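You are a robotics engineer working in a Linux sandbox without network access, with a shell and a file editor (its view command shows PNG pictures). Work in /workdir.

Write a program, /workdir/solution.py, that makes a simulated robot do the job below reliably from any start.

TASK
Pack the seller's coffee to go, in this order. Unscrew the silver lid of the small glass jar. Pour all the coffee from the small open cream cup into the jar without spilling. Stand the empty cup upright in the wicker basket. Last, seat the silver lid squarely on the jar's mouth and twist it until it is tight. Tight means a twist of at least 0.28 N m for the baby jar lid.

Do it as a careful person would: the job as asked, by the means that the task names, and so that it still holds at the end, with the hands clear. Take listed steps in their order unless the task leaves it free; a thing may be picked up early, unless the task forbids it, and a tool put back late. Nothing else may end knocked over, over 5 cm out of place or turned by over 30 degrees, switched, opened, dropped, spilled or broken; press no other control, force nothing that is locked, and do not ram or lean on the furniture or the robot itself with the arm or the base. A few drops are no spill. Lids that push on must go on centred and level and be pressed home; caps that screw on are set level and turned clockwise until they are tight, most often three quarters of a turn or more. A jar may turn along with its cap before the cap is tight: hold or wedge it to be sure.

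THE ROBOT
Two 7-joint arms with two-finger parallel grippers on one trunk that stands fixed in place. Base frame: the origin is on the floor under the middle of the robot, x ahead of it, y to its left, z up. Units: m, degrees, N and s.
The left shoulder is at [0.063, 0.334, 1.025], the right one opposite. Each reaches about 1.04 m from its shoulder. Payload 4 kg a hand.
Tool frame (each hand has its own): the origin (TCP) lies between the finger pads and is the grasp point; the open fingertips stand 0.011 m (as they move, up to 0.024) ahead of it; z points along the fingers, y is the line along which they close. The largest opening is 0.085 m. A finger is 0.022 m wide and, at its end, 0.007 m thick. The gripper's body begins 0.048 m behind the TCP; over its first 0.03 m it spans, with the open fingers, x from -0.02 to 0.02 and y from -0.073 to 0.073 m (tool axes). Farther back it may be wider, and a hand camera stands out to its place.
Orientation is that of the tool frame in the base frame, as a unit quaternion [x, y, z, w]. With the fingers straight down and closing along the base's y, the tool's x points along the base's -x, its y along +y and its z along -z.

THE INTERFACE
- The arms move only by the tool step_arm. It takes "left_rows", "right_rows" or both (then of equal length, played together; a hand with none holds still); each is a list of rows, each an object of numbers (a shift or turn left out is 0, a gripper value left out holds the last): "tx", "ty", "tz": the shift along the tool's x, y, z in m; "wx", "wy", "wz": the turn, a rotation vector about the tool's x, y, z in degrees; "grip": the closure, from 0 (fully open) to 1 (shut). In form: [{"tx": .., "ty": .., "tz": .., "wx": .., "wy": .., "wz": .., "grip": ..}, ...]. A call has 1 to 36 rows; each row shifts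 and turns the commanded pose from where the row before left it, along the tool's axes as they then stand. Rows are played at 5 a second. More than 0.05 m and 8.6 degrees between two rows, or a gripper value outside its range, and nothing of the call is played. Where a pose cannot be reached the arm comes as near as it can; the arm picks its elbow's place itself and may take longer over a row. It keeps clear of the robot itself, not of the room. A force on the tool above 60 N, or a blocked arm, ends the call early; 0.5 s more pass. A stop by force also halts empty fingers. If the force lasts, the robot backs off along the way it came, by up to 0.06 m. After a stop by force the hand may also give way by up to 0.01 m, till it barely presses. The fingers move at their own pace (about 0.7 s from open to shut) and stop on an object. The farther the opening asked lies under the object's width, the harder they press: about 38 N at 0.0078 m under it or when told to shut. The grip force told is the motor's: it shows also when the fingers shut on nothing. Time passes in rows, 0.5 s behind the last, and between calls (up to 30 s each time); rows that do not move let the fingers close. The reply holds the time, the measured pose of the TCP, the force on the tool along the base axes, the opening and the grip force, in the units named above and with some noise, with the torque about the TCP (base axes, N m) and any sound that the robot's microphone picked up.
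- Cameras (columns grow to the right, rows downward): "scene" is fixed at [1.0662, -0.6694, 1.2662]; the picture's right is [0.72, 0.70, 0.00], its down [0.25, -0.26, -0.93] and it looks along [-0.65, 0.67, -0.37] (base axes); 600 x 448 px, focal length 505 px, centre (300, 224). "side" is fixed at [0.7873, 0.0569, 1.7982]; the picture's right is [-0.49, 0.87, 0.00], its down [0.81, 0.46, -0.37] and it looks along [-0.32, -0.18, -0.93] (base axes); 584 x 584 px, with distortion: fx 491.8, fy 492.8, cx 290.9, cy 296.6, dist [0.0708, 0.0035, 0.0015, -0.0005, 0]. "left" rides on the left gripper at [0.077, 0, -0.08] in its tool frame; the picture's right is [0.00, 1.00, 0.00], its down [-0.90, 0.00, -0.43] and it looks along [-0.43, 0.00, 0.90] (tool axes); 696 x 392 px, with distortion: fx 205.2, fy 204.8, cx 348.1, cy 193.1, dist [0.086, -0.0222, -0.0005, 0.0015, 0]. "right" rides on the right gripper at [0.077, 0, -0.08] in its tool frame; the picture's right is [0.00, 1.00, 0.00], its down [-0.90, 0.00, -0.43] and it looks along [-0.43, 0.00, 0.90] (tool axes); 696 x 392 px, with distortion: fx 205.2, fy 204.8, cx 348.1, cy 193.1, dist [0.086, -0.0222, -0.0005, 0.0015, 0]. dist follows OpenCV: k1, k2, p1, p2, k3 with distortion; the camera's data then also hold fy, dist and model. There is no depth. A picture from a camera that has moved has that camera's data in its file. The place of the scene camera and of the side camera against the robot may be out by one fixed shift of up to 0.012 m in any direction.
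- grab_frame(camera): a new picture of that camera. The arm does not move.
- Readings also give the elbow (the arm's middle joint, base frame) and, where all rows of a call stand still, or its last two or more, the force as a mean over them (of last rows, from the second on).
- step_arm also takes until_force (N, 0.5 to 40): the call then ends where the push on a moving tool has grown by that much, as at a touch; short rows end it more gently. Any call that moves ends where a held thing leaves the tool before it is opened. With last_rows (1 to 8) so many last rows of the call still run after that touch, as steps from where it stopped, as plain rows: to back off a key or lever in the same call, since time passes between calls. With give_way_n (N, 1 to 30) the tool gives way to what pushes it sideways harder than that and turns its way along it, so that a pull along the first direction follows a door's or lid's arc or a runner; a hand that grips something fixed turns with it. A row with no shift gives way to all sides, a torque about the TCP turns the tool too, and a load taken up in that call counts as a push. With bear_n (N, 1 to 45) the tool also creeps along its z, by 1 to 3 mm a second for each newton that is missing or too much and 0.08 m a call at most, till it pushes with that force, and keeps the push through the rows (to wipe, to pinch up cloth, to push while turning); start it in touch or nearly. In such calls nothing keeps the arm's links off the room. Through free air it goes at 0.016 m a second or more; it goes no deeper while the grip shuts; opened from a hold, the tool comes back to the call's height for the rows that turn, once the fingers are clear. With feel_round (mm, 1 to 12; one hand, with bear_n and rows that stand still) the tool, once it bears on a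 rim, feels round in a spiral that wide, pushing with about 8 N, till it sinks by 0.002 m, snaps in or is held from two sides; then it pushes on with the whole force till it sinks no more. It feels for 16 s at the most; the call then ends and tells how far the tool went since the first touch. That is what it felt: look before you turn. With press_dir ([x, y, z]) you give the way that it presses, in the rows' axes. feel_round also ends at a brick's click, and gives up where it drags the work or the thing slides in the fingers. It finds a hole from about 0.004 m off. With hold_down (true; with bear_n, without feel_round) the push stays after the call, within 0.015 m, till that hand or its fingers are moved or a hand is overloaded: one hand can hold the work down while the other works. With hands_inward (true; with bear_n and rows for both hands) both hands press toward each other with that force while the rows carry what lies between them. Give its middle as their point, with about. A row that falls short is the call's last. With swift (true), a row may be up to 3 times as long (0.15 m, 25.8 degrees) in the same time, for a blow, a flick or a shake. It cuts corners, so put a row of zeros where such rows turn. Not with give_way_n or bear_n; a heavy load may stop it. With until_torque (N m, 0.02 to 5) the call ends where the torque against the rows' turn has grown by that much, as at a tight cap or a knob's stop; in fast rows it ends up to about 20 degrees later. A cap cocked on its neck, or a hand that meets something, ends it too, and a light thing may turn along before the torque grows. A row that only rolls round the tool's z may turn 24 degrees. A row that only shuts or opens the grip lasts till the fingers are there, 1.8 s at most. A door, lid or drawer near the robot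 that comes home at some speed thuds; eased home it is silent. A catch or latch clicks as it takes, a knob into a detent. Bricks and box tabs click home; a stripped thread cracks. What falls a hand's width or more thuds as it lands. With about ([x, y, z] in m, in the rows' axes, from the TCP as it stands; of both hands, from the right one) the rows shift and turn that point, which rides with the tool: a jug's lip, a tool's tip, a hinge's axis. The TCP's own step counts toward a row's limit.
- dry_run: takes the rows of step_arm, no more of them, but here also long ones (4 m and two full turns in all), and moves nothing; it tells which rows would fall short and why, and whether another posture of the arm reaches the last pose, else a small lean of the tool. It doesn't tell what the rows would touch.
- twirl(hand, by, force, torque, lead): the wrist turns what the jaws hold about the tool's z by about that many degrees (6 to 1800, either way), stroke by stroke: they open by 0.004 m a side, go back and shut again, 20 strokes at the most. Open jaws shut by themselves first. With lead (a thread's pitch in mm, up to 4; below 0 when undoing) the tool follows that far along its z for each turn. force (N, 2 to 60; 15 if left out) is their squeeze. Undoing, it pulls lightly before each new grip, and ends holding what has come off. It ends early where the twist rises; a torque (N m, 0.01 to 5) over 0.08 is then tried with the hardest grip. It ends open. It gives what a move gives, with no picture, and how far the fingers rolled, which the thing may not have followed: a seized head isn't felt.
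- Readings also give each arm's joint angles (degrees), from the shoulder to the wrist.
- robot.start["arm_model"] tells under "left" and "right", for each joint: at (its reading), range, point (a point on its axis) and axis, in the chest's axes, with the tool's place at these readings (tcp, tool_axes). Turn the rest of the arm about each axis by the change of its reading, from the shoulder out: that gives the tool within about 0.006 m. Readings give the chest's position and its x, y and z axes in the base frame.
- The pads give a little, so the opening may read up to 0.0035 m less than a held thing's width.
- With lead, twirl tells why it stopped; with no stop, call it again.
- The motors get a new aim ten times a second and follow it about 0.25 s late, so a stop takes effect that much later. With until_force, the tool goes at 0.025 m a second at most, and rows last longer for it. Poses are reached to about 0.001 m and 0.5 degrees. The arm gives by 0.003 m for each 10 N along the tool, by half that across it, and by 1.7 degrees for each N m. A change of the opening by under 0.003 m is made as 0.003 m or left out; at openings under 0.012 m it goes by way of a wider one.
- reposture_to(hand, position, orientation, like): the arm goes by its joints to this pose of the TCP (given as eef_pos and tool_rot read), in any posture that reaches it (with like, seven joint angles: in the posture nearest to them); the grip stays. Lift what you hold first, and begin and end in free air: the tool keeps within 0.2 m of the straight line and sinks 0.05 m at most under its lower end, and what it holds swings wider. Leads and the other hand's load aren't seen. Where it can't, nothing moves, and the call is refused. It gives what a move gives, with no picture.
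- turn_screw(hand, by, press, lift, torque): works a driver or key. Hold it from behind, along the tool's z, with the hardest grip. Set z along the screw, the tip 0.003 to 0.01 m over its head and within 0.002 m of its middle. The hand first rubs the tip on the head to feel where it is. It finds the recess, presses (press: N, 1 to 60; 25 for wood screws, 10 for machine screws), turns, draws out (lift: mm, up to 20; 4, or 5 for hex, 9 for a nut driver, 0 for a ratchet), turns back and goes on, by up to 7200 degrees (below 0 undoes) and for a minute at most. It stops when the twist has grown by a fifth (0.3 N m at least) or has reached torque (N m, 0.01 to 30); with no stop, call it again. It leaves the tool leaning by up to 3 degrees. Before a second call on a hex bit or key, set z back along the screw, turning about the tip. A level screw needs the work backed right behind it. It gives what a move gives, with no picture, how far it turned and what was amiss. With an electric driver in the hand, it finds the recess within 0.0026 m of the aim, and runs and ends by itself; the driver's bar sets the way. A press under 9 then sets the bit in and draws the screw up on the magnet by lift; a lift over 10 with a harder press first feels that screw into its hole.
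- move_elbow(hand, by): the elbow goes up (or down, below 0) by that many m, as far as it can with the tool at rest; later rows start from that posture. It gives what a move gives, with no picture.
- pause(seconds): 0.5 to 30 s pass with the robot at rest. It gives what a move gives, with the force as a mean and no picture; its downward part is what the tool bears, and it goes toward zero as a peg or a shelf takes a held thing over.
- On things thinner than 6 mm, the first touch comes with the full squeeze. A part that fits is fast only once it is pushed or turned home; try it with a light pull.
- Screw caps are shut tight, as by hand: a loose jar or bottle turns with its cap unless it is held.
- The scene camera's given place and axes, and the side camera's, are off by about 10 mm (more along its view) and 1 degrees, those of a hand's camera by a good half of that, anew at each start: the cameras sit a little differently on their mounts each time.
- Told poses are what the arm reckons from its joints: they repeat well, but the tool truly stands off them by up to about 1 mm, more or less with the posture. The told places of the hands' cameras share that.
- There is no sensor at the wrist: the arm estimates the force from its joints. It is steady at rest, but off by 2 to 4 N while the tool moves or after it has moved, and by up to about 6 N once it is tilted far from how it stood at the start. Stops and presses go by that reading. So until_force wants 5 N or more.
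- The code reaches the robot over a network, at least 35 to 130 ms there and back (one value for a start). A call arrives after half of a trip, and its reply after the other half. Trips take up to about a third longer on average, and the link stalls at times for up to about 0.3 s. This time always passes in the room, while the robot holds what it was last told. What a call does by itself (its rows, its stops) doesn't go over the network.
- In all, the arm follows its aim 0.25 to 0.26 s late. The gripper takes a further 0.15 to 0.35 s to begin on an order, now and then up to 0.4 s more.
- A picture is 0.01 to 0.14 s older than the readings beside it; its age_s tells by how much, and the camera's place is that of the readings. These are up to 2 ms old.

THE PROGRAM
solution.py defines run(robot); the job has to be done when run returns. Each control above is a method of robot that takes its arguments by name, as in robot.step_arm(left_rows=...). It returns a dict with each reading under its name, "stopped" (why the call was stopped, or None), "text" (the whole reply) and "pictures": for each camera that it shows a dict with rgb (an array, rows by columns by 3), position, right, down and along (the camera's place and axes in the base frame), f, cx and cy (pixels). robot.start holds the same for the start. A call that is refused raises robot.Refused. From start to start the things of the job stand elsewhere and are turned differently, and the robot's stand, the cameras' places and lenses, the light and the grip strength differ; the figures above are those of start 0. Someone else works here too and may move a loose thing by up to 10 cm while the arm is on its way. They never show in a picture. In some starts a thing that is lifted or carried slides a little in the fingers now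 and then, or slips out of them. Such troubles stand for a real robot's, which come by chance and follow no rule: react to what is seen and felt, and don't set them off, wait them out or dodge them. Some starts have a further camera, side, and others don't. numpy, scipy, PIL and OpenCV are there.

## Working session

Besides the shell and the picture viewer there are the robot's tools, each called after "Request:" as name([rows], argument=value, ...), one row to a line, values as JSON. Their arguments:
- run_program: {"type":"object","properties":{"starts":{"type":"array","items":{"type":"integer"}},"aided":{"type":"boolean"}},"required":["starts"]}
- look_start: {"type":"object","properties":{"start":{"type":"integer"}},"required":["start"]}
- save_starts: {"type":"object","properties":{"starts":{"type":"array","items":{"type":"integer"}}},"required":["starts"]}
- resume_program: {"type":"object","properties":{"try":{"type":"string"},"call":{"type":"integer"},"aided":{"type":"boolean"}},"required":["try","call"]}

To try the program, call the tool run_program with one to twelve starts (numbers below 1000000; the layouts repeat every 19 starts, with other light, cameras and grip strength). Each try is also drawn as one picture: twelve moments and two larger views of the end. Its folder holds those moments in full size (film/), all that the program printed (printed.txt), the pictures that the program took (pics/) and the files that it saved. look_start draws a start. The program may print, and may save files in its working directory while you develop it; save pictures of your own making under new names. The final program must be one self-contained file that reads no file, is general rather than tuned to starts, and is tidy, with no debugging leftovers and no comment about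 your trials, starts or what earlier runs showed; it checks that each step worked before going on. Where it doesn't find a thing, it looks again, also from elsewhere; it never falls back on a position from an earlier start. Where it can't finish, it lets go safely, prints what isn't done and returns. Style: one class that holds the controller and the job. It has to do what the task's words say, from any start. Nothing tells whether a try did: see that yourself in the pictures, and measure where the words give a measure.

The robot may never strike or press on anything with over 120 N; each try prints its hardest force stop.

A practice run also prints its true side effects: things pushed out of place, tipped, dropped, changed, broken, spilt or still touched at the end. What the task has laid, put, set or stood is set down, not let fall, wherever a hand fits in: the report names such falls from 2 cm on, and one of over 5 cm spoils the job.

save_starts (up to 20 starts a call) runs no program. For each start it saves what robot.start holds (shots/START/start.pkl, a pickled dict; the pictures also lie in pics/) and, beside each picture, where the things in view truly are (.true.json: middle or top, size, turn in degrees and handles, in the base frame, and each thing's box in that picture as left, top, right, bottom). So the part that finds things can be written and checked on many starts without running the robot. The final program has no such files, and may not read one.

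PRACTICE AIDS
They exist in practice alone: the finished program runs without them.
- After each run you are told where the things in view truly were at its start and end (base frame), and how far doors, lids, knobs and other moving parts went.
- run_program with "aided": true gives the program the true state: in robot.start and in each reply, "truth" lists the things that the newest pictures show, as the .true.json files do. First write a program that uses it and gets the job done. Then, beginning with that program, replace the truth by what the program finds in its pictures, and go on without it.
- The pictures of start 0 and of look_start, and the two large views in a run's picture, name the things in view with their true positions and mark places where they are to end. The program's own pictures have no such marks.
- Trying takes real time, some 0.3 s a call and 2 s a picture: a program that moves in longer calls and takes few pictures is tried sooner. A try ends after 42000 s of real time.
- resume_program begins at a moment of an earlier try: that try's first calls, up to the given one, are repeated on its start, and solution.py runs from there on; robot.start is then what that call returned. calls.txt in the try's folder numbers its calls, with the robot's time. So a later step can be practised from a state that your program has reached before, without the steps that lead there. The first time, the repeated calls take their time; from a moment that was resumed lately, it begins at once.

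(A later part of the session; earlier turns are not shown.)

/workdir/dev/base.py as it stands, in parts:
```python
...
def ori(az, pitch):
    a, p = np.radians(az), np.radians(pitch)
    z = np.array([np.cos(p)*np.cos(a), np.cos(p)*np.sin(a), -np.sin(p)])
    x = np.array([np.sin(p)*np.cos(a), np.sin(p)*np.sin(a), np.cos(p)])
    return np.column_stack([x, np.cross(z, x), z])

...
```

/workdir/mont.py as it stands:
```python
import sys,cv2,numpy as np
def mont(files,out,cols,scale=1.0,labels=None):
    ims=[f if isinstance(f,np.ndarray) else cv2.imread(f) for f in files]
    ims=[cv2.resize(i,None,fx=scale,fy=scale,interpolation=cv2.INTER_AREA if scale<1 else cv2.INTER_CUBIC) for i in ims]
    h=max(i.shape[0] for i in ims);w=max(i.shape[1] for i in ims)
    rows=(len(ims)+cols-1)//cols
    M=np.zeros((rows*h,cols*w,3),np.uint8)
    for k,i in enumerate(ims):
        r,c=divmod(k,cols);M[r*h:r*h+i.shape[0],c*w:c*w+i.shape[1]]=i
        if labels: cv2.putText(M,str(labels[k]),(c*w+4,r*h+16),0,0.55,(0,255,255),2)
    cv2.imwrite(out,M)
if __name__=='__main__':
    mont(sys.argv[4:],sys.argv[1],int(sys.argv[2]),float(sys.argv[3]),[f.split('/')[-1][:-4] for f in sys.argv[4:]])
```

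Request:
run_program(starts=[19,20,21,22,23,24,25,26,27,28], aided=true)

```text
start 19: the program ran to its end; ended at 41 s after 23 calls; force stops 0; side effects: none; picture: runs/010_start19/film.png
truly, at the start (base frame, m): baby jar middle [0.63, -0.15, 0.831], turned 180.0 degrees; snack cup middle [0.696, -0.38, 0.826], turned 164.0 degrees; wicker basket top [0.549, 0.137, 0.807], turned -104.0 degrees; wicker basket middle [0.549, 0.137, 0.841], turned -104.0 degrees; baby jar lid middle [0.63, -0.15, 0.858], turned 180.0 degrees
truly, at the end (base frame, m): baby jar middle [0.63, -0.15, 0.831], turned 180.0 degrees; snack cup middle [0.696, -0.38, 0.826], turned 164.0 degrees; wicker basket top [0.549, 0.137, 0.807], turned -104.0 degrees; serving bowl middle [0.81, -0.415, 0.83], turned 180.0 degrees; salt-labeled shaker flap middle [0.77, -0.267, 0.865], turned to -0.0 degrees (shut 0.0, open 120.0); salt-labeled shaker top middle [0.79, -0.265, 0.858], turned -176.0 degrees; salt-labeled shaker middle [0.79, -0.265, 0.83], turned -176.0 degrees; pepper-labeled shaker flap middle [0.766, -0.178, 0.865], turned to -0.0 degrees (shut 0.0, open 120.0); pepper-labeled shaker top middle [0.79, -0.18, 0.858], turned 175.0 degrees; pepper-labeled shaker middle [0.79, -0.18, 0.83], turned 175.0 degrees; baby jar lid middle [0.63, -0.15, 0.858], turned 180.0 degrees; mixing bowl lid middle [0.816, -0.61, 0.878], turned -90.0 degrees; mixing bowl middle [0.82, -0.61, 0.84], turned -90.0 degrees; custard bowl lid middle [0.956, -0.31, 0.805], turned -90.0 degrees; custard bowl middle [0.97, -0.44, 0.823], turned -90.0 degrees; kitchen scale tare button middle [0.764, -0.07, 0.819], slid to -0.0 (shut 0.0, open 0.002)
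truly, parts that move: salt-labeled shaker flap turns from 0 (shut) to 120 (open) degrees: -0 at the start, -0 to -0 on the way, -0 at the end; pepper-labeled shaker flap turns from 0 (shut) to 120 (open) degrees: -0 at the start, -0 to -0 on the way, -0 at the end; kitchen scale tare button slides from 0 (shut) to 2 (open) mm: -0 at the start, -0 to -0 on the way, -0 at the end; scale power switch slides from 0 (shut) to 8 (open) mm: 0 at the start, 0 to 0 on the way, 0 at the end
{'baby jar': [0.63, -0.15], 'snack cup': [0.696, -0.38], 'wicker basket_top': [0.549, 0.137]}
t=6.3 left [0.3596 0.5795 1.1498]  q [-37.1  -6.3  10.7  98.5 -11.1  65.8  30.3] F [0.4, -2.4, 0.8] T [0.31, 0.08, 0.06] w 0.0852 0.0
t=23.2 right [0.4647 0.1116 1.1147]  q [ 45.4  25.9 -17.7  67.2  27.   70.5 -50.5] F [1.5, -2.1, -1.1] T [0.52, 0.09, 0.08] w 0.0852 0.0
t=35.3 right [ 0.63   -0.15    0.9392]  q [ 10.2  45.4 -16.5  59.8  12.3  76.4 -25. ] F [1.8, -0.3, 1.1] T [0.15, 0.34, 0.02] w 0.0852 0.0
t=41.2 right [ 0.6963 -0.3812  0.9008]  q [  6.4  34.3   9.4 102.5  35.5   8.4 -50.1] F [-1.5, -3.2, -0.5] T [0.28, -0.17, 0.33] w 0.0852 0.0
{'baby jar': [0.63, -0.15], 'snack cup': [0.696, -0.38], 'wicker basket_top': [0.549, 0.137]}

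start 20: the program ran to its end; ended at 40 s after 23 calls; force stops 0; side effects: none; picture: runs/010_start20/film.png
truly, at the start (base frame, m): baby jar middle [0.63, -0.1, 0.831], turned 180.0 degrees; snack cup middle [0.533, -0.411, 0.826], turned 49.0 degrees; wicker basket top [0.547, 0.383, 0.807], turned -178.0 degrees
truly, at the end (base frame, m): baby jar middle [0.63, -0.1, 0.831], turned 180.0 degrees; snack cup middle [0.533, -0.411, 0.826], turned 49.0 degrees; wicker basket top [0.547, 0.383, 0.807], turned -178.0 degrees; serving bowl middle [0.81, -0.365, 0.83], turned 180.0 degrees; salt-labeled shaker flap middle [0.77, -0.216, 0.865], turned to -0.0 degrees (shut 0.0, open 120.0); mixing bowl lid middle [0.817, -0.56, 0.878], turned -90.0 degrees; baby jar lid middle [0.63, -0.1, 0.858], turned 180.0 degrees; mixing bowl middle [0.82, -0.56, 0.84], turned -90.0 degrees; salt-labeled shaker middle [0.79, -0.215, 0.83], turned -176.0 degrees; salt-labeled shaker top middle [0.79, -0.215, 0.858], turned -176.0 degrees; pepper-labeled shaker flap middle [0.766, -0.128, 0.865], turned to -0.0 degrees (shut 0.0, open 120.0); pepper-labeled shaker middle [0.79, -0.13, 0.83], turned 175.0 degrees; pepper-labeled shaker top middle [0.79, -0.13, 0.858], turned 175.0 degrees; small tumbler lid middle [0.777, -0.729, 0.873], turned -100.0 degrees; small tumbler middle [0.78, -0.73, 0.837], turned -100.0 degrees; wicker basket middle [0.547, 0.383, 0.841], turned -178.0 degrees
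truly, parts that move: salt-labeled shaker flap turns from 0 (shut) to 120 (open) degrees: -0 at the start, -0 to -0 on the way, -0 at the end; pepper-labeled shaker flap turns from 0 (shut) to 120 (open) degrees: -0 at the start, -0 to -0 on the way, -0 at the end; kitchen scale tare button slides from 0 (shut) to 2 (open) mm: -0 at the start, -0 to -0 on the way, -0 at the end; scale power switch slides from 0 (shut) to 8 (open) mm: 0 at the start, 0 to 0 on the way, 0 at the end; dial turns from 0 (shut) to 355 (open) degrees: 0 at the start, 0 to 0 on the way, 0 at the end
{'baby jar': [0.63, -0.1], 'snack cup': [0.533, -0.411], 'wicker basket_top': [0.547, 0.383]}
t=6.4 left [0.3598 0.5802 1.1501]  q [-41.7  -6.1   6.7  98.4 -11.9  65.9  31.2] F [0.9, 0.3, -0.5] T [-0.14, 0.07, -0.03] w 0.0851 0.0
t=22.8 right [0.466 0.111 1.116]  q [ 44.9  26.  -18.4  67.   27.4  70.7 -50.5] F [1.4, -2.9, -3.2] T [0.34, -0.1, -0.03] w 0.0851 0.0
t=34.6 right [ 0.6297 -0.0994  0.9399]  q [ 14.6  48.6 -18.4  53.5  14.   80.1 -29.7] F [1.4, -1.9, -2.3] T [0.12, 0.17, 0.05] w 0.0851 0.0
t=39.5 right [ 0.5328 -0.4108  0.9004]  q [ 39.   27.3  41.9 125.6  56.1  10.6 -99.6] F [1.6, -1.3, -0.3] T [0.12, 0.34, -0.09] w 0.0851 0.1
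{'baby jar': [0.63, -0.1], 'snack cup': [0.533, -0.411], 'wicker basket_top': [0.547, 0.383]}

start 21: the program ran to its end; ended at 39 s after 23 calls; force stops 0; side effects: none; picture: runs/010_start21/film.png
truly, at the start (base frame, m): baby jar middle [0.63, -0.15, 0.831], turned 180.0 degrees; snack cup middle [0.495, -0.339, 0.826], turned 112.0 degrees; wicker basket top [0.568, 0.055, 0.807], turned 92.0 degrees; wicker basket middle [0.568, 0.055, 0.841], turned 92.0 degrees; baby jar lid middle [0.63, -0.15, 0.858], turned 180.0 degrees; scale power switch middle [0.764, 0.052, 0.822], slid to 0.0 (shut 0.0, open 0.008); coin middle [0.76, 0.15, 0.801], turned 180.0 degrees; kitchen scale tare button middle [0.764, -0.07, 0.819], slid to -0.0 (shut 0.0, open 0.002)
truly, at the end (base frame, m): baby jar middle [0.63, -0.15, 0.831], turned 180.0 degrees; snack cup middle [0.495, -0.339, 0.826], turned 112.0 degrees; wicker basket top [0.568, 0.055, 0.807], turned 92.0 degrees; baby jar lid middle [0.63, -0.15, 0.858], turned 180.0 degrees; salt-labeled shaker flap middle [0.77, -0.267, 0.865], turned to -0.0 degrees (shut 0.0, open 120.0); salt-labeled shaker middle [0.79, -0.265, 0.83], turned -176.0 degrees; salt-labeled shaker top middle [0.79, -0.265, 0.858], turned -176.0 degrees; pepper-labeled shaker flap middle [0.766, -0.178, 0.865], turned to -0.0 degrees (shut 0.0, open 120.0); serving bowl middle [0.81, -0.415, 0.83], turned 180.0 degrees; pepper-labeled shaker middle [0.79, -0.18, 0.83], turned 175.0 degrees; pepper-labeled shaker top middle [0.79, -0.18, 0.858], turned 175.0 degrees; kitchen scale tare button middle [0.764, -0.07, 0.819], slid to -0.0 (shut 0.0, open 0.002); wicker basket middle [0.568, 0.055, 0.841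], turned 92.0 degrees; mixing bowl lid middle [0.816, -0.61, 0.878], turned -90.0 degrees; mixing bowl middle [0.82, -0.61, 0.84], turned -90.0 degrees
truly, parts that move: scale power switch slides from 0 (shut) to 8 (open) mm: 0 at the start, 0 to 0 on the way, 0 at the end; kitchen scale tare button slides from 0 (shut) to 2 (open) mm: -0 at the start, -0 to -0 on the way, -0 at the end; salt-labeled shaker flap turns from 0 (shut) to 120 (open) degrees: -0 at the start, -0 to -0 on the way, -0 at the end; pepper-labeled shaker flap turns from 0 (shut) to 120 (open) degrees: -0 at the start, -0 to -0 on the way, -0 at the end
{'baby jar': [0.63, -0.15], 'snack cup': [0.495, -0.339], 'wicker basket_top': [0.568, 0.055]}
t=6.3 left [0.3599 0.5798 1.1498]  q [-40.4  -6.1   8.1  98.4 -12.   65.9  31.3] F [-0.7, -1.2, 0.1] T [0.2, -0.16, 0.03] w 0.0853 0.0
t=22.2 right [0.4661 0.1107 1.1137]  q [ 44.9  26.3 -18.4  66.7  27.3  71.1 -50.2] F [-1.6, -2.3, 1.0] T [0.18, 0.08, 0.08] w 0.0853 0.0
t=34.0 right [ 0.63   -0.15    0.9399]  q [ 10.7  45.3 -15.1  59.5  11.   76.6 -24.1] F [-1.5, -2.2, 1.1] T [0.2, -0.01, -0.11] w 0.0853 0.0
t=38.4 right [ 0.4961 -0.3388  0.8999]  q [-58.   28.3 -53.3 133.8 -11.2  -3.6  47.7] F [-2.9, -2.3, 1.7] T [0.04, 0.11, 0.05] w 0.0853 0.1
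{'baby jar': [0.63, -0.15], 'snack cup': [0.495, -0.339], 'wicker basket_top': [0.568, 0.055]}

start 22: the program ran to its end; ended at 38 s after 23 calls; force stops 0; side effects: none; picture: runs/010_start22/film.png
truly, at the start (base frame, m): baby jar middle [0.63, -0.05, 0.831], turned 180.0 degrees; snack cup middle [0.59, -0.155, 0.826], turned -26.0 degrees; wicker basket top [0.579, 0.214, 0.807], turned 180.0 degrees; wicker basket middle [0.579, 0.214, 0.841], turned 180.0 degrees; baby jar lid middle [0.63, -0.05, 0.858], turned 180.0 degrees
truly, at the end (base frame, m): baby jar middle [0.63, -0.05, 0.831], turned 180.0 degrees; snack cup middle [0.59, -0.155, 0.826], turned -26.0 degrees; wicker basket top [0.579, 0.214, 0.807], turned 180.0 degrees; baby jar lid middle [0.63, -0.05, 0.858], turned 180.0 degrees; salt-labeled shaker flap middle [0.77, -0.167, 0.865], turned to -0.0 degrees (shut 0.0, open 120.0); pepper-labeled shaker flap middle [0.766, -0.078, 0.865], turned to -0.0 degrees (shut 0.0, open 120.0); salt-labeled shaker top middle [0.79, -0.165, 0.858], turned -176.0 degrees; salt-labeled shaker middle [0.79, -0.165, 0.83], turned -176.0 degrees; pepper-labeled shaker middle [0.79, -0.08, 0.83], turned 175.0 degrees; pepper-labeled shaker top middle [0.79, -0.08, 0.858], turned 175.0 degrees; kitchen scale tare button middle [0.764, 0.03, 0.819], slid to -0.0 (shut 0.0, open 0.002); serving bowl middle [0.81, -0.315, 0.83], turned 180.0 degrees; scale power switch middle [0.764, 0.152, 0.822], slid to 0.0 (shut 0.0, open 0.008); kitchen scale middle [0.85, 0.085, 0.809], turned -90.0 degrees; wicker basket middle [0.579, 0.214, 0.841], turned 180.0 degrees; custard bowl lid middle [0.956, -0.21, 0.805], turned -90.0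 degrees
truly, parts that move: salt-labeled shaker flap turns from 0 (shut) to 120 (open) degrees: -0 at the start, -0 to -0 on the way, -0 at the end; pepper-labeled shaker flap turns from 0 (shut) to 120 (open) degrees: -0 at the start, -0 to -0 on the way, -0 at the end; kitchen scale tare button slides from 0 (shut) to 2 (open) mm: -0 at the start, -0 to -0 on the way, -0 at the end; scale power switch slides from 0 (shut) to 8 (open) mm: 0 at the start, 0 to 0 on the way, 0 at the end; dial turns from 0 (shut) to 355 (open) degrees: 0 at the start, 0 to 0 on the way, 0 at the end
{'baby jar': [0.63, -0.05], 'snack cup': [0.59, -0.155], 'wicker basket_top': [0.579, 0.214]}
t=6.5 left [0.3597 0.58   1.1506]  q [-41.2  -6.2   7.2  98.4 -11.9  65.9  31.3] F [-0.1, 0.2, -0.7] T [0.21, 0.18, -0.33] w 0.0852 0.2
t=23.6 right [0.4672 0.1106 1.1141]  q [ 45.1  26.4 -18.1  66.5  27.3  71.3 -50.2] F [-2.4, -1.0, 0.3] T [0.14, -0.31, 0.12] w 0.0852 0.0
t=34.6 right [ 0.6301 -0.0502  0.9393]  q [ 19.7  51.6 -17.9  47.5  14.1  82.5 -33.1] F [-1.4, -0.1, 1.0] T [0.01, -0.14, 0.07] w 0.0852 0.2
t=38.2 right [ 0.5897 -0.1565  0.8997]  q [ 49.6  34.2  20.4 104.7  44.9  31.  -97.2] F [-1.9, -0.1, 1.0] T [0.21, -0.05, 0.15] w 0.0852 0.0
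{'baby jar': [0.63, -0.05], 'snack cup': [0.59, -0.155], 'wicker basket_top': [0.579, 0.214]}

start 23: the program ran to its end; ended at 40 s after 23 calls; force stops 0; side effects: none; picture: runs/010_start23/film.png
truly, at the start (base frame, m): baby jar middle [0.63, -0.15, 0.831], turned 180.0 degrees; snack cup middle [0.654, -0.448, 0.826], turned -125.0 degrees; wicker basket top [0.555, 0.141, 0.807], turned 102.0 degrees; wicker basket middle [0.555, 0.141, 0.841], turned 102.0 degrees; baby jar lid middle [0.63, -0.15, 0.858], turned 180.0 degrees
truly, at the end (base frame, m): baby jar middle [0.63, -0.15, 0.831], turned 180.0 degrees; snack cup middle [0.654, -0.448, 0.826], turned -125.0 degrees; wicker basket top [0.555, 0.141, 0.807], turned 102.0 degrees; serving bowl middle [0.81, -0.415, 0.83], turned 180.0 degrees; salt-labeled shaker flap middle [0.77, -0.267, 0.865], turned to -0.0 degrees (shut 0.0, open 120.0); mixing bowl lid middle [0.816, -0.61, 0.878], turned -90.0 degrees; salt-labeled shaker top middle [0.79, -0.265, 0.858], turned -176.0 degrees; salt-labeled shaker middle [0.79, -0.265, 0.83], turned -176.0 degrees; mixing bowl middle [0.82, -0.61, 0.84], turned -90.0 degrees; pepper-labeled shaker flap middle [0.766, -0.178, 0.865], turned to -0.0 degrees (shut 0.0, open 120.0); baby jar lid middle [0.63, -0.15, 0.858], turned 180.0 degrees; pepper-labeled shaker top middle [0.79, -0.18, 0.858], turned 175.0 degrees; pepper-labeled shaker middle [0.79, -0.18, 0.83], turned 175.0 degrees; custard bowl middle [0.97, -0.44, 0.823], turned -90.0 degrees; custard bowl lid middle [0.956, -0.31, 0.805], turned -90.0 degrees; small tumbler lid middle [0.776, -0.78, 0.873], turned -100.0 degrees
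truly, parts that move: salt-labeled shaker flap turns from 0 (shut) to 120 (open) degrees: -0 at the start, -0 to -0 on the way, -0 at the end; pepper-labeled shaker flap turns from 0 (shut) to 120 (open) degrees: -0 at the start, -0 to -0 on the way, -0 at the end; kitchen scale tare button slides from 0 (shut) to 2 (open) mm: -0 at the start, -0 to -0 on the way, -0 at the end; scale power switch slides from 0 (shut) to 8 (open) mm: 0 at the start, 0 to 0 on the way, 0 at the end
{'baby jar': [0.63, -0.15], 'snack cup': [0.654, -0.448], 'wicker basket_top': [0.555, 0.141]}
t=6.4 left [0.3599 0.5801 1.1499]  q [-37.9  -6.2  10.   98.5 -11.3  65.8  30.5] F [1.0, -2.5, 1.1] T [0.48, 0.1, -0.09] w 0.0853 0.0
t=22.5 right [0.4653 0.111  1.1139]  q [ 45.2  26.2 -18.2  66.9  27.6  71.  -50.7] F [1.9, -0.9, 0.7] T [-0.01, 0.23, -0.03] w 0.0853 0.0
t=34.4 right [ 0.63   -0.1505  0.9401]  q [ 10.6  45.2 -15.1  59.6  10.9  76.4 -24.4] F [0.5, 0.3, -0.1] T [0.08, 0.17, 0.12] w 0.0853 0.0
t=40.3 right [ 0.6537 -0.448   0.9001]  q [ 14.2  33.9  22.7 105.7  36.9  12.6 -67.8] F [3.1, 0.6, -0.4] T [0.06, 0.05, -0.3] w 0.0853 0.1
{'baby jar': [0.63, -0.15], 'snack cup': [0.654, -0.448], 'wicker basket_top': [0.555, 0.141]}

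start 24: the program ran to its end; ended at 39 s after 23 calls; force stops 0; side effects: none; picture: runs/010_start24/film.png
truly, at the start (base frame, m): baby jar middle [0.63, -0.1, 0.831], turned 180.0 degrees; snack cup middle [0.644, -0.328, 0.826], turned 124.0 degrees; wicker basket top [0.565, 0.219, 0.807], turned 68.0 degrees; baby jar lid middle [0.63, -0.1, 0.858], turned 180.0 degrees; wicker basket middle [0.565, 0.219, 0.841], turned 68.0 degrees
truly, at the end (base frame, m): baby jar middle [0.63, -0.1, 0.831], turned 180.0 degrees; snack cup middle [0.644, -0.328, 0.826], turned 124.0 degrees; wicker basket top [0.565, 0.219, 0.807], turned 68.0 degrees; salt-labeled shaker flap middle [0.77, -0.217, 0.865], turned to -0.0 degrees (shut 0.0, open 120.0); serving bowl middle [0.81, -0.365, 0.83], turned 180.0 degrees; salt-labeled shaker top middle [0.79, -0.215, 0.858], turned -176.0 degrees; salt-labeled shaker middle [0.79, -0.215, 0.83], turned -176.0 degrees; baby jar lid middle [0.63, -0.1, 0.858], turned 180.0 degrees; pepper-labeled shaker flap middle [0.766, -0.128, 0.865], turned to -0.0 degrees (shut 0.0, open 120.0); pepper-labeled shaker top middle [0.79, -0.13, 0.858], turned 175.0 degrees; pepper-labeled shaker middle [0.79, -0.13, 0.83], turned 175.0 degrees; mixing bowl lid middle [0.816, -0.56, 0.878], turned -90.0 degrees; mixing bowl middle [0.82, -0.56, 0.84], turned -90.0 degrees; custard bowl lid middle [0.956, -0.26, 0.805], turned -90.0 degrees; custard bowl middle [0.97, -0.39, 0.823], turned -90.0 degrees; kitchen scale tare button middle [0.764, -0.02, 0.819], slid to -0.0 (shut 0.0, open 0.002)
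truly, parts that move: salt-labeled shaker flap turns from 0 (shut) to 120 (open) degrees: -0 at the start, -0 to -0 on the way, -0 at the end; pepper-labeled shaker flap turns from 0 (shut) to 120 (open) degrees: -0 at the start, -0 to -0 on the way, -0 at the end; kitchen scale tare button slides from 0 (shut) to 2 (open) mm: -0 at the start, -0 to -0 on the way, -0 at the end; scale power switch slides from 0 (shut) to 8 (open) mm: 0 at the start, 0 to 0 on the way, 0 at the end; dial turns from 0 (shut) to 355 (open) degrees: 0 at the start, 0 to 0 on the way, 0 at the end
{'baby jar': [0.63, -0.1], 'snack cup': [0.644, -0.328], 'wicker basket_top': [0.565, 0.219]}
t=6.4 left [0.3596 0.5799 1.15  ]  q [-42.4  -6.    6.1  98.3 -12.   66.1  31.4] F [0.9, 0.1, -0.8] T [0.22, -0.1, 0.1] w 0.0853 0.0
t=22.1 right [0.4675 0.1116 1.1151]  q [ 45.5  26.6 -17.6  65.9  27.   71.6 -50.3] F [2.6, 0.5, 0.3] T [0.06, 0.21, -0.08] w 0.0853 0.1
t=33.2 right [ 0.63   -0.1001  0.9401]  q [ 14.5  48.3 -18.3  54.2  14.   79.4 -29.8] F [3.5, 1.4, -0.1] T [-0.04, 0.33, -0.08] w 0.0853 0.1
t=38.5 right [ 0.6439 -0.3295  0.9002]  q [-44.6  43.1 -48.  103.6  12.5  16.6  36.1] F [3.0, 0.5, -1.5] T [0.23, 0.02, 0.12] w 0.0853 0.0
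{'baby jar': [0.63, -0.1], 'snack cup': [0.644, -0.328], 'wicker basket_top': [0.565, 0.219]}

start 25: the program ran to its end; ended at 38 s after 23 calls; force stops 0; side effects: none; picture: runs/010_start25/film.png
truly, at the start (base frame, m): baby jar middle [0.68, -0.05, 0.831], turned 180.0 degrees; snack cup middle [0.611, -0.192, 0.826], turned 140.0 degrees; wicker basket top [0.62, 0.245, 0.807], turned 89.0 degrees
truly, at the end (base frame, m): baby jar middle [0.68, -0.05, 0.831], turned 180.0 degrees; snack cup middle [0.611, -0.192, 0.826], turned 140.0 degrees; wicker basket top [0.62, 0.245, 0.807], turned 89.0 degrees; baby jar lid middle [0.68, -0.05, 0.858], turned 180.0 degrees; salt-labeled shaker flap middle [0.82, -0.166, 0.865], turned to -0.0 degrees (shut 0.0, open 120.0); pepper-labeled shaker flap middle [0.816, -0.078, 0.865], turned to -0.0 degrees (shut 0.0, open 120.0); salt-labeled shaker middle [0.84, -0.165, 0.83], turned -176.0 degrees; salt-labeled shaker top middle [0.84, -0.165, 0.858], turned -176.0 degrees; pepper-labeled shaker middle [0.84, -0.08, 0.83], turned 175.0 degrees; pepper-labeled shaker top middle [0.84, -0.08, 0.858], turned 175.0 degrees; serving bowl middle [0.86, -0.315, 0.83], turned 180.0 degrees; kitchen scale tare button middle [0.814, 0.03, 0.819], slid to -0.0 (shut 0.0, open 0.002); scale power switch middle [0.814, 0.152, 0.822], slid to 0.0 (shut 0.0, open 0.008); custard bowl lid middle [1.006, -0.21, 0.805], turned -90.0 degrees; kitchen scale middle [0.9, 0.085, 0.809], turned -90.0 degrees; mixing bowl lid middle [0.867, -0.51, 0.878], turned -90.0 degrees
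truly, parts that move: salt-labeled shaker flap turns from 0 (shut) to 120 (open) degrees: -0 at the start, -0 to -0 on the way, -0 at the end; pepper-labeled shaker flap turns from 0 (shut) to 120 (open) degrees: -0 at the start, -0 to -0 on the way, -0 at the end; kitchen scale tare button slides from 0 (shut) to 2 (open) mm: -0 at the start, -0 to -0 on the way, -0 at the end; scale power switch slides from 0 (shut) to 8 (open) mm: 0 at the start, 0 to 0 on the way, 0 at the end
{'baby jar': [0.68, -0.05], 'snack cup': [0.611, -0.192], 'wicker basket_top': [0.62, 0.245]}
t=6.5 left [0.3595 0.5798 1.1496]  q [-41.7  -6.2   6.9  98.6 -12.1  65.8  31.6] F [0.2, 0.6, 1.1] T [0.07, -0.19, 0.02] w 0.0852 0.1
t=22.3 right [0.4655 0.1114 1.1154]  q [ 44.8  26.2 -18.5  66.7  27.3  71.  -50.4] F [-0.8, 0.3, 1.2] T [0.01, -0.04, 0.19] w 0.0852 0.0
t=33.7 right [ 0.6802 -0.0503  0.9403]  q [ 19.6  62.6 -25.4  24.6  22.5  95.1 -30. ] F [-0.5, 0.6, 0.7] T [-0.18, -0.03, 0.07] w 0.0852 0.0
t=37.7 right [ 0.6106 -0.192   0.8997]  q [  33.2   36.9    1.    96.7   52.2   46.7 -109.4] F [0.8, 0.1, 0.8] T [0.25, 0.2, 0.21] w 0.0852 0.0
{'baby jar': [0.68, -0.05], 'snack cup': [0.611, -0.192], 'wicker basket_top': [0.62, 0.245]}

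start 26: the program ran to its end; ended at 39 s after 23 calls; force stops 0; side effects: none; picture: runs/010_start26/film.png
truly, at the start (base frame, m): baby jar middle [0.63, -0.1, 0.831], turned 180.0 degrees; snack cup middle [0.64, -0.203, 0.826], turned 49.0 degrees; wicker basket top [0.572, 0.214, 0.807], turned 175.0 degrees; wicker basket middle [0.572, 0.214, 0.841], turned 175.0 degrees; baby jar lid middle [0.63, -0.1, 0.858], turned 180.0 degrees; scale power switch middle [0.764, 0.102, 0.822], slid to 0.0 (shut 0.0, open 0.008)
truly, at the end (base frame, m): baby jar middle [0.63, -0.1, 0.831], turned 180.0 degrees; snack cup middle [0.64, -0.203, 0.826], turned 49.0 degrees; wicker basket top [0.572, 0.214, 0.807], turned 175.0 degrees; baby jar lid middle [0.63, -0.1, 0.858], turned 180.0 degrees; salt-labeled shaker flap middle [0.77, -0.217, 0.865], turned to -0.0 degrees (shut 0.0, open 120.0); pepper-labeled shaker flap middle [0.766, -0.128, 0.865], turned to -0.0 degrees (shut 0.0, open 120.0); salt-labeled shaker top middle [0.79, -0.215, 0.858], turned -176.0 degrees; salt-labeled shaker middle [0.79, -0.215, 0.83], turned -176.0 degrees; pepper-labeled shaker top middle [0.79, -0.13, 0.858], turned 175.0 degrees; pepper-labeled shaker middle [0.79, -0.13, 0.83], turned 175.0 degrees; kitchen scale tare button middle [0.764, -0.02, 0.819], slid to -0.0 (shut 0.0, open 0.002); serving bowl middle [0.81, -0.365, 0.83], turned 180.0 degrees; kitchen scale middle [0.85, 0.035, 0.809], turned -90.0 degrees; custard bowl lid middle [0.956, -0.26, 0.805], turned -90.0 degrees; scale power switch middle [0.764, 0.102, 0.822], slid to 0.0 (shut 0.0, open 0.008); dial middle [0.99, -0.12, 0.848], turned to 0.0 degrees (shut 0.0, open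 355.0)
truly, parts that move: scale power switch slides from 0 (shut) to 8 (open) mm: 0 at the start, 0 to 0 on the way, 0 at the end; salt-labeled shaker flap turns from 0 (shut) to 120 (open) degrees: -0 at the start, -0 to -0 on the way, -0 at the end; pepper-labeled shaker flap turns from 0 (shut) to 120 (open) degrees: -0 at the start, -0 to -0 on the way, -0 at the end; kitchen scale tare button slides from 0 (shut) to 2 (open) mm: -0 at the start, -0 to -0 on the way, -0 at the end; dial turns from 0 (shut) to 355 (open) degrees: 0 at the start, 0 to 0 on the way, 0 at the end
{'baby jar': [0.63, -0.1], 'snack cup': [0.64, -0.203], 'wicker basket_top': [0.572, 0.214]}
t=6.4 left [0.3601 0.5799 1.1502]  q [-41.2  -6.1   7.3  98.3 -12.1  66.   31.5] F [-0.3, -1.5, -2.0] T [0.08, -0.26, 0.05] w 0.0851 0.0
t=23.8 right [0.4675 0.1105 1.1151]  q [ 45.1  26.5 -18.   66.1  27.2  71.6 -50.3] F [0.9, 1.2, 0.7] T [-0.32, 0.11, -0.02] w 0.0851 0.0
t=35.0 right [ 0.6297 -0.1002  0.9397]  q [ 14.3  48.4 -18.7  54.2  14.2  79.5 -29.8] F [0.7, -0.2, -0.2] T [0.09, 0.08, 0.06] w 0.0851 0.0
t=38.8 right [ 0.6396 -0.2033  0.899 ]  q [  37.5   39.5   12.3   92.2   42.5   43.  -100.1] F [0.8, 1.0, -1.6] T [-0.28, 0.0, -0.11] w 0.0851 0.0
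{'baby jar': [0.63, -0.1], 'snack cup': [0.64, -0.203], 'wicker basket_top': [0.572, 0.214]}

start 27: the program ran to its end; ended at 38 s after 23 calls; force stops 0; side effects: none; picture: runs/010_start27/film.png
truly, at the start (base frame, m): baby jar middle [0.63, -0.1, 0.831], turned 180.0 degrees; snack cup middle [0.665, -0.384, 0.826], turned 93.0 degrees; wicker basket top [0.569, 0.1, 0.807], turned 161.0 degrees; baby jar lid middle [0.63, -0.1, 0.858], turned 180.0 degrees; wicker basket middle [0.569, 0.1, 0.841], turned 161.0 degrees
truly, at the end (base frame, m): baby jar middle [0.63, -0.1, 0.831], turned 180.0 degrees; snack cup middle [0.665, -0.384, 0.826], turned 93.0 degrees; wicker basket top [0.569, 0.1, 0.807], turned 161.0 degrees; serving bowl middle [0.81, -0.365, 0.83], turned 180.0 degrees; salt-labeled shaker flap middle [0.77, -0.216, 0.865], turned to -0.0 degrees (shut 0.0, open 120.0); salt-labeled shaker top middle [0.79, -0.215, 0.858], turned -176.0 degrees; salt-labeled shaker middle [0.79, -0.215, 0.83], turned -176.0 degrees; mixing bowl lid middle [0.817, -0.56, 0.878], turned -90.0 degrees; mixing bowl middle [0.82, -0.56, 0.84], turned -90.0 degrees; pepper-labeled shaker flap middle [0.766, -0.128, 0.865], turned to -0.0 degrees (shut 0.0, open 120.0); pepper-labeled shaker top middle [0.79, -0.13, 0.858], turned 175.0 degrees; baby jar lid middle [0.63, -0.1, 0.858], turned 180.0 degrees; pepper-labeled shaker middle [0.79, -0.13, 0.83], turned 175.0 degrees; custard bowl middle [0.97, -0.39, 0.823], turned -90.0 degrees; custard bowl lid middle [0.956, -0.26, 0.805], turned -90.0 degrees; small tumbler lid middle [0.777, -0.729, 0.873], turned -100.0 degrees
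truly, parts that move: salt-labeled shaker flap turns from 0 (shut) to 120 (open) degrees: -0 at the start, -0 to -0 on the way, -0 at the end; pepper-labeled shaker flap turns from 0 (shut) to 120 (open) degrees: -0 at the start, -0 to -0 on the way, -0 at the end; kitchen scale tare button slides from 0 (shut) to 2 (open) mm: -0 at the start, -0 to -0 on the way, -0 at the end; scale power switch slides from 0 (shut) to 8 (open) mm: 0 at the start, 0 to 0 on the way, 0 at the end
{'baby jar': [0.63, -0.1], 'snack cup': [0.665, -0.384], 'wicker basket_top': [0.569, 0.1]}
t=6.3 left [0.3598 0.5803 1.15  ]  q [-40.5  -6.1   7.8  98.3 -11.7  65.9  31.1] F [1.8, -2.8, -1.8] T [0.4, 0.11, 0.19] w 0.0853 0.0
t=21.8 right [0.4659 0.111  1.1144]  q [ 45.   26.5 -18.2  66.3  27.1  71.6 -50.1] F [0.9, -1.0, -1.1] T [0.11, 0.02, -0.02] w 0.0853 0.0
t=33.1 right [ 0.6297 -0.1001  0.9404]  q [ 14.4  48.4 -18.6  53.9  14.1  79.8 -29.7] F [-0.3, 0.0, 0.3] T [0.07, -0.3, 0.12] w 0.0853 0.2
t=37.5 right [ 0.6665 -0.3845  0.9003]  q [-20.7  32.7 -16.7 107.9  20.9   3.5  -7.8] F [-0.6, -0.3, -0.1] T [-0.09, 0.04, 0.06] w 0.0853 0.0
{'baby jar': [0.63, -0.1], 'snack cup': [0.665, -0.384], 'wicker basket_top': [0.569, 0.1]}

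start 28: the program ran to its end; ended at 39 s after 23 calls; force stops 0; side effects: none; picture: runs/010_start28/film.png
truly, at the start (base frame, m): baby jar middle [0.68, -0.1, 0.831], turned 180.0 degrees; snack cup middle [0.599, -0.338, 0.826], turned -94.0 degrees; wicker basket top [0.622, 0.272, 0.807], turned 93.0 degrees; baby jar lid middle [0.68, -0.1, 0.858], turned 180.0 degrees
truly, at the end (base frame, m): baby jar middle [0.68, -0.1, 0.831], turned 180.0 degrees; snack cup middle [0.599, -0.338, 0.826], turned -94.0 degrees; wicker basket top [0.622, 0.272, 0.807], turned 93.0 degrees; baby jar lid middle [0.68, -0.1, 0.858], turned 180.0 degrees; salt-labeled shaker flap middle [0.82, -0.216, 0.865], turned to -0.0 degrees (shut 0.0, open 120.0); serving bowl middle [0.86, -0.365, 0.83], turned 180.0 degrees; salt-labeled shaker middle [0.84, -0.215, 0.83], turned -176.0 degrees; salt-labeled shaker top middle [0.84, -0.215, 0.858], turned -176.0 degrees; pepper-labeled shaker flap middle [0.816, -0.128, 0.865], turned to -0.0 degrees (shut 0.0, open 120.0); pepper-labeled shaker middle [0.84, -0.13, 0.83], turned 175.0 degrees; pepper-labeled shaker top middle [0.84, -0.13, 0.858], turned 175.0 degrees; mixing bowl lid middle [0.867, -0.56, 0.878], turned -90.0 degrees; mixing bowl middle [0.87, -0.56, 0.84], turned -90.0 degrees; kitchen scale tare button middle [0.814, -0.02, 0.819], slid to -0.0 (shut 0.0, open 0.002); custard bowl lid middle [1.006, -0.26, 0.805], turned -90.0 degrees; custard bowl middle [1.02, -0.39, 0.823], turned -90.0 degrees
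truly, parts that move: pepper-labeled shaker flap turns from 0 (shut) to 120 (open) degrees: -0 at the start, -0 to -0 on the way, -0 at the end; salt-labeled shaker flap turns from 0 (shut) to 120 (open) degrees: -0 at the start, -0 to -0 on the way, -0 at the end; kitchen scale tare button slides from 0 (shut) to 2 (open) mm: -0 at the start, -0 to -0 on the way, -0 at the end; scale power switch slides from 0 (shut) to 8 (open) mm: 0 at the start, 0 to 0 on the way, 0 at the end; dial turns from 0 (shut) to 355 (open) degrees: 0 at the start, 0 to 0 on the way, 0 at the end
{'baby jar': [0.68, -0.1], 'snack cup': [0.599, -0.338], 'wicker basket_top': [0.622, 0.272]}
t=6.3 left [0.3598 0.5803 1.1501]  q [-40.1  -6.2   8.1  98.5 -11.6  65.8  31.1] F [-0.2, -1.1, 0.2] T [0.25, -0.08, -0.04] w 0.0853 0.1
t=23.3 right [0.4663 0.1105 1.1148]  q [ 44.8  26.3 -18.6  66.6  27.5  71.3 -50.6] F [-0.9, -1.0, 1.7] T [-0.11, 0.16, 0.09] w 0.0853 0.0
t=34.6 right [ 0.6792 -0.1003  0.94  ]  q [ 15.2  56.8 -18.5  36.2  15.5  88.6 -26.2] F [0.9, -0.6, 2.5] T [-0.13, 0.11, 0.06] w 0.0853 0.0
t=38.9 right [ 0.5991 -0.338   0.899 ]  q [ 13.8  25.3  16.9 122.3  39.8  -5.9 -46. ] F [-2.0, 0.0, 2.6] T [-0.17, 0.04, 0.08] w 0.0853 0.1
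{'baby jar': [0.68, -0.1], 'snack cup': [0.599, -0.338], 'wicker basket_top': [0.622, 0.272]}
```

```bash
cd /workdir
python3 - <<'E'
from mont import mont
F=[f'runs/010_start{i}/my_{t}_right.png' for i in (21,25) for t in ('s0','s1','s2','j0','j2','c')]
mont(F,'v/a.png',3,.85)
E
```

```text
(no output)
```

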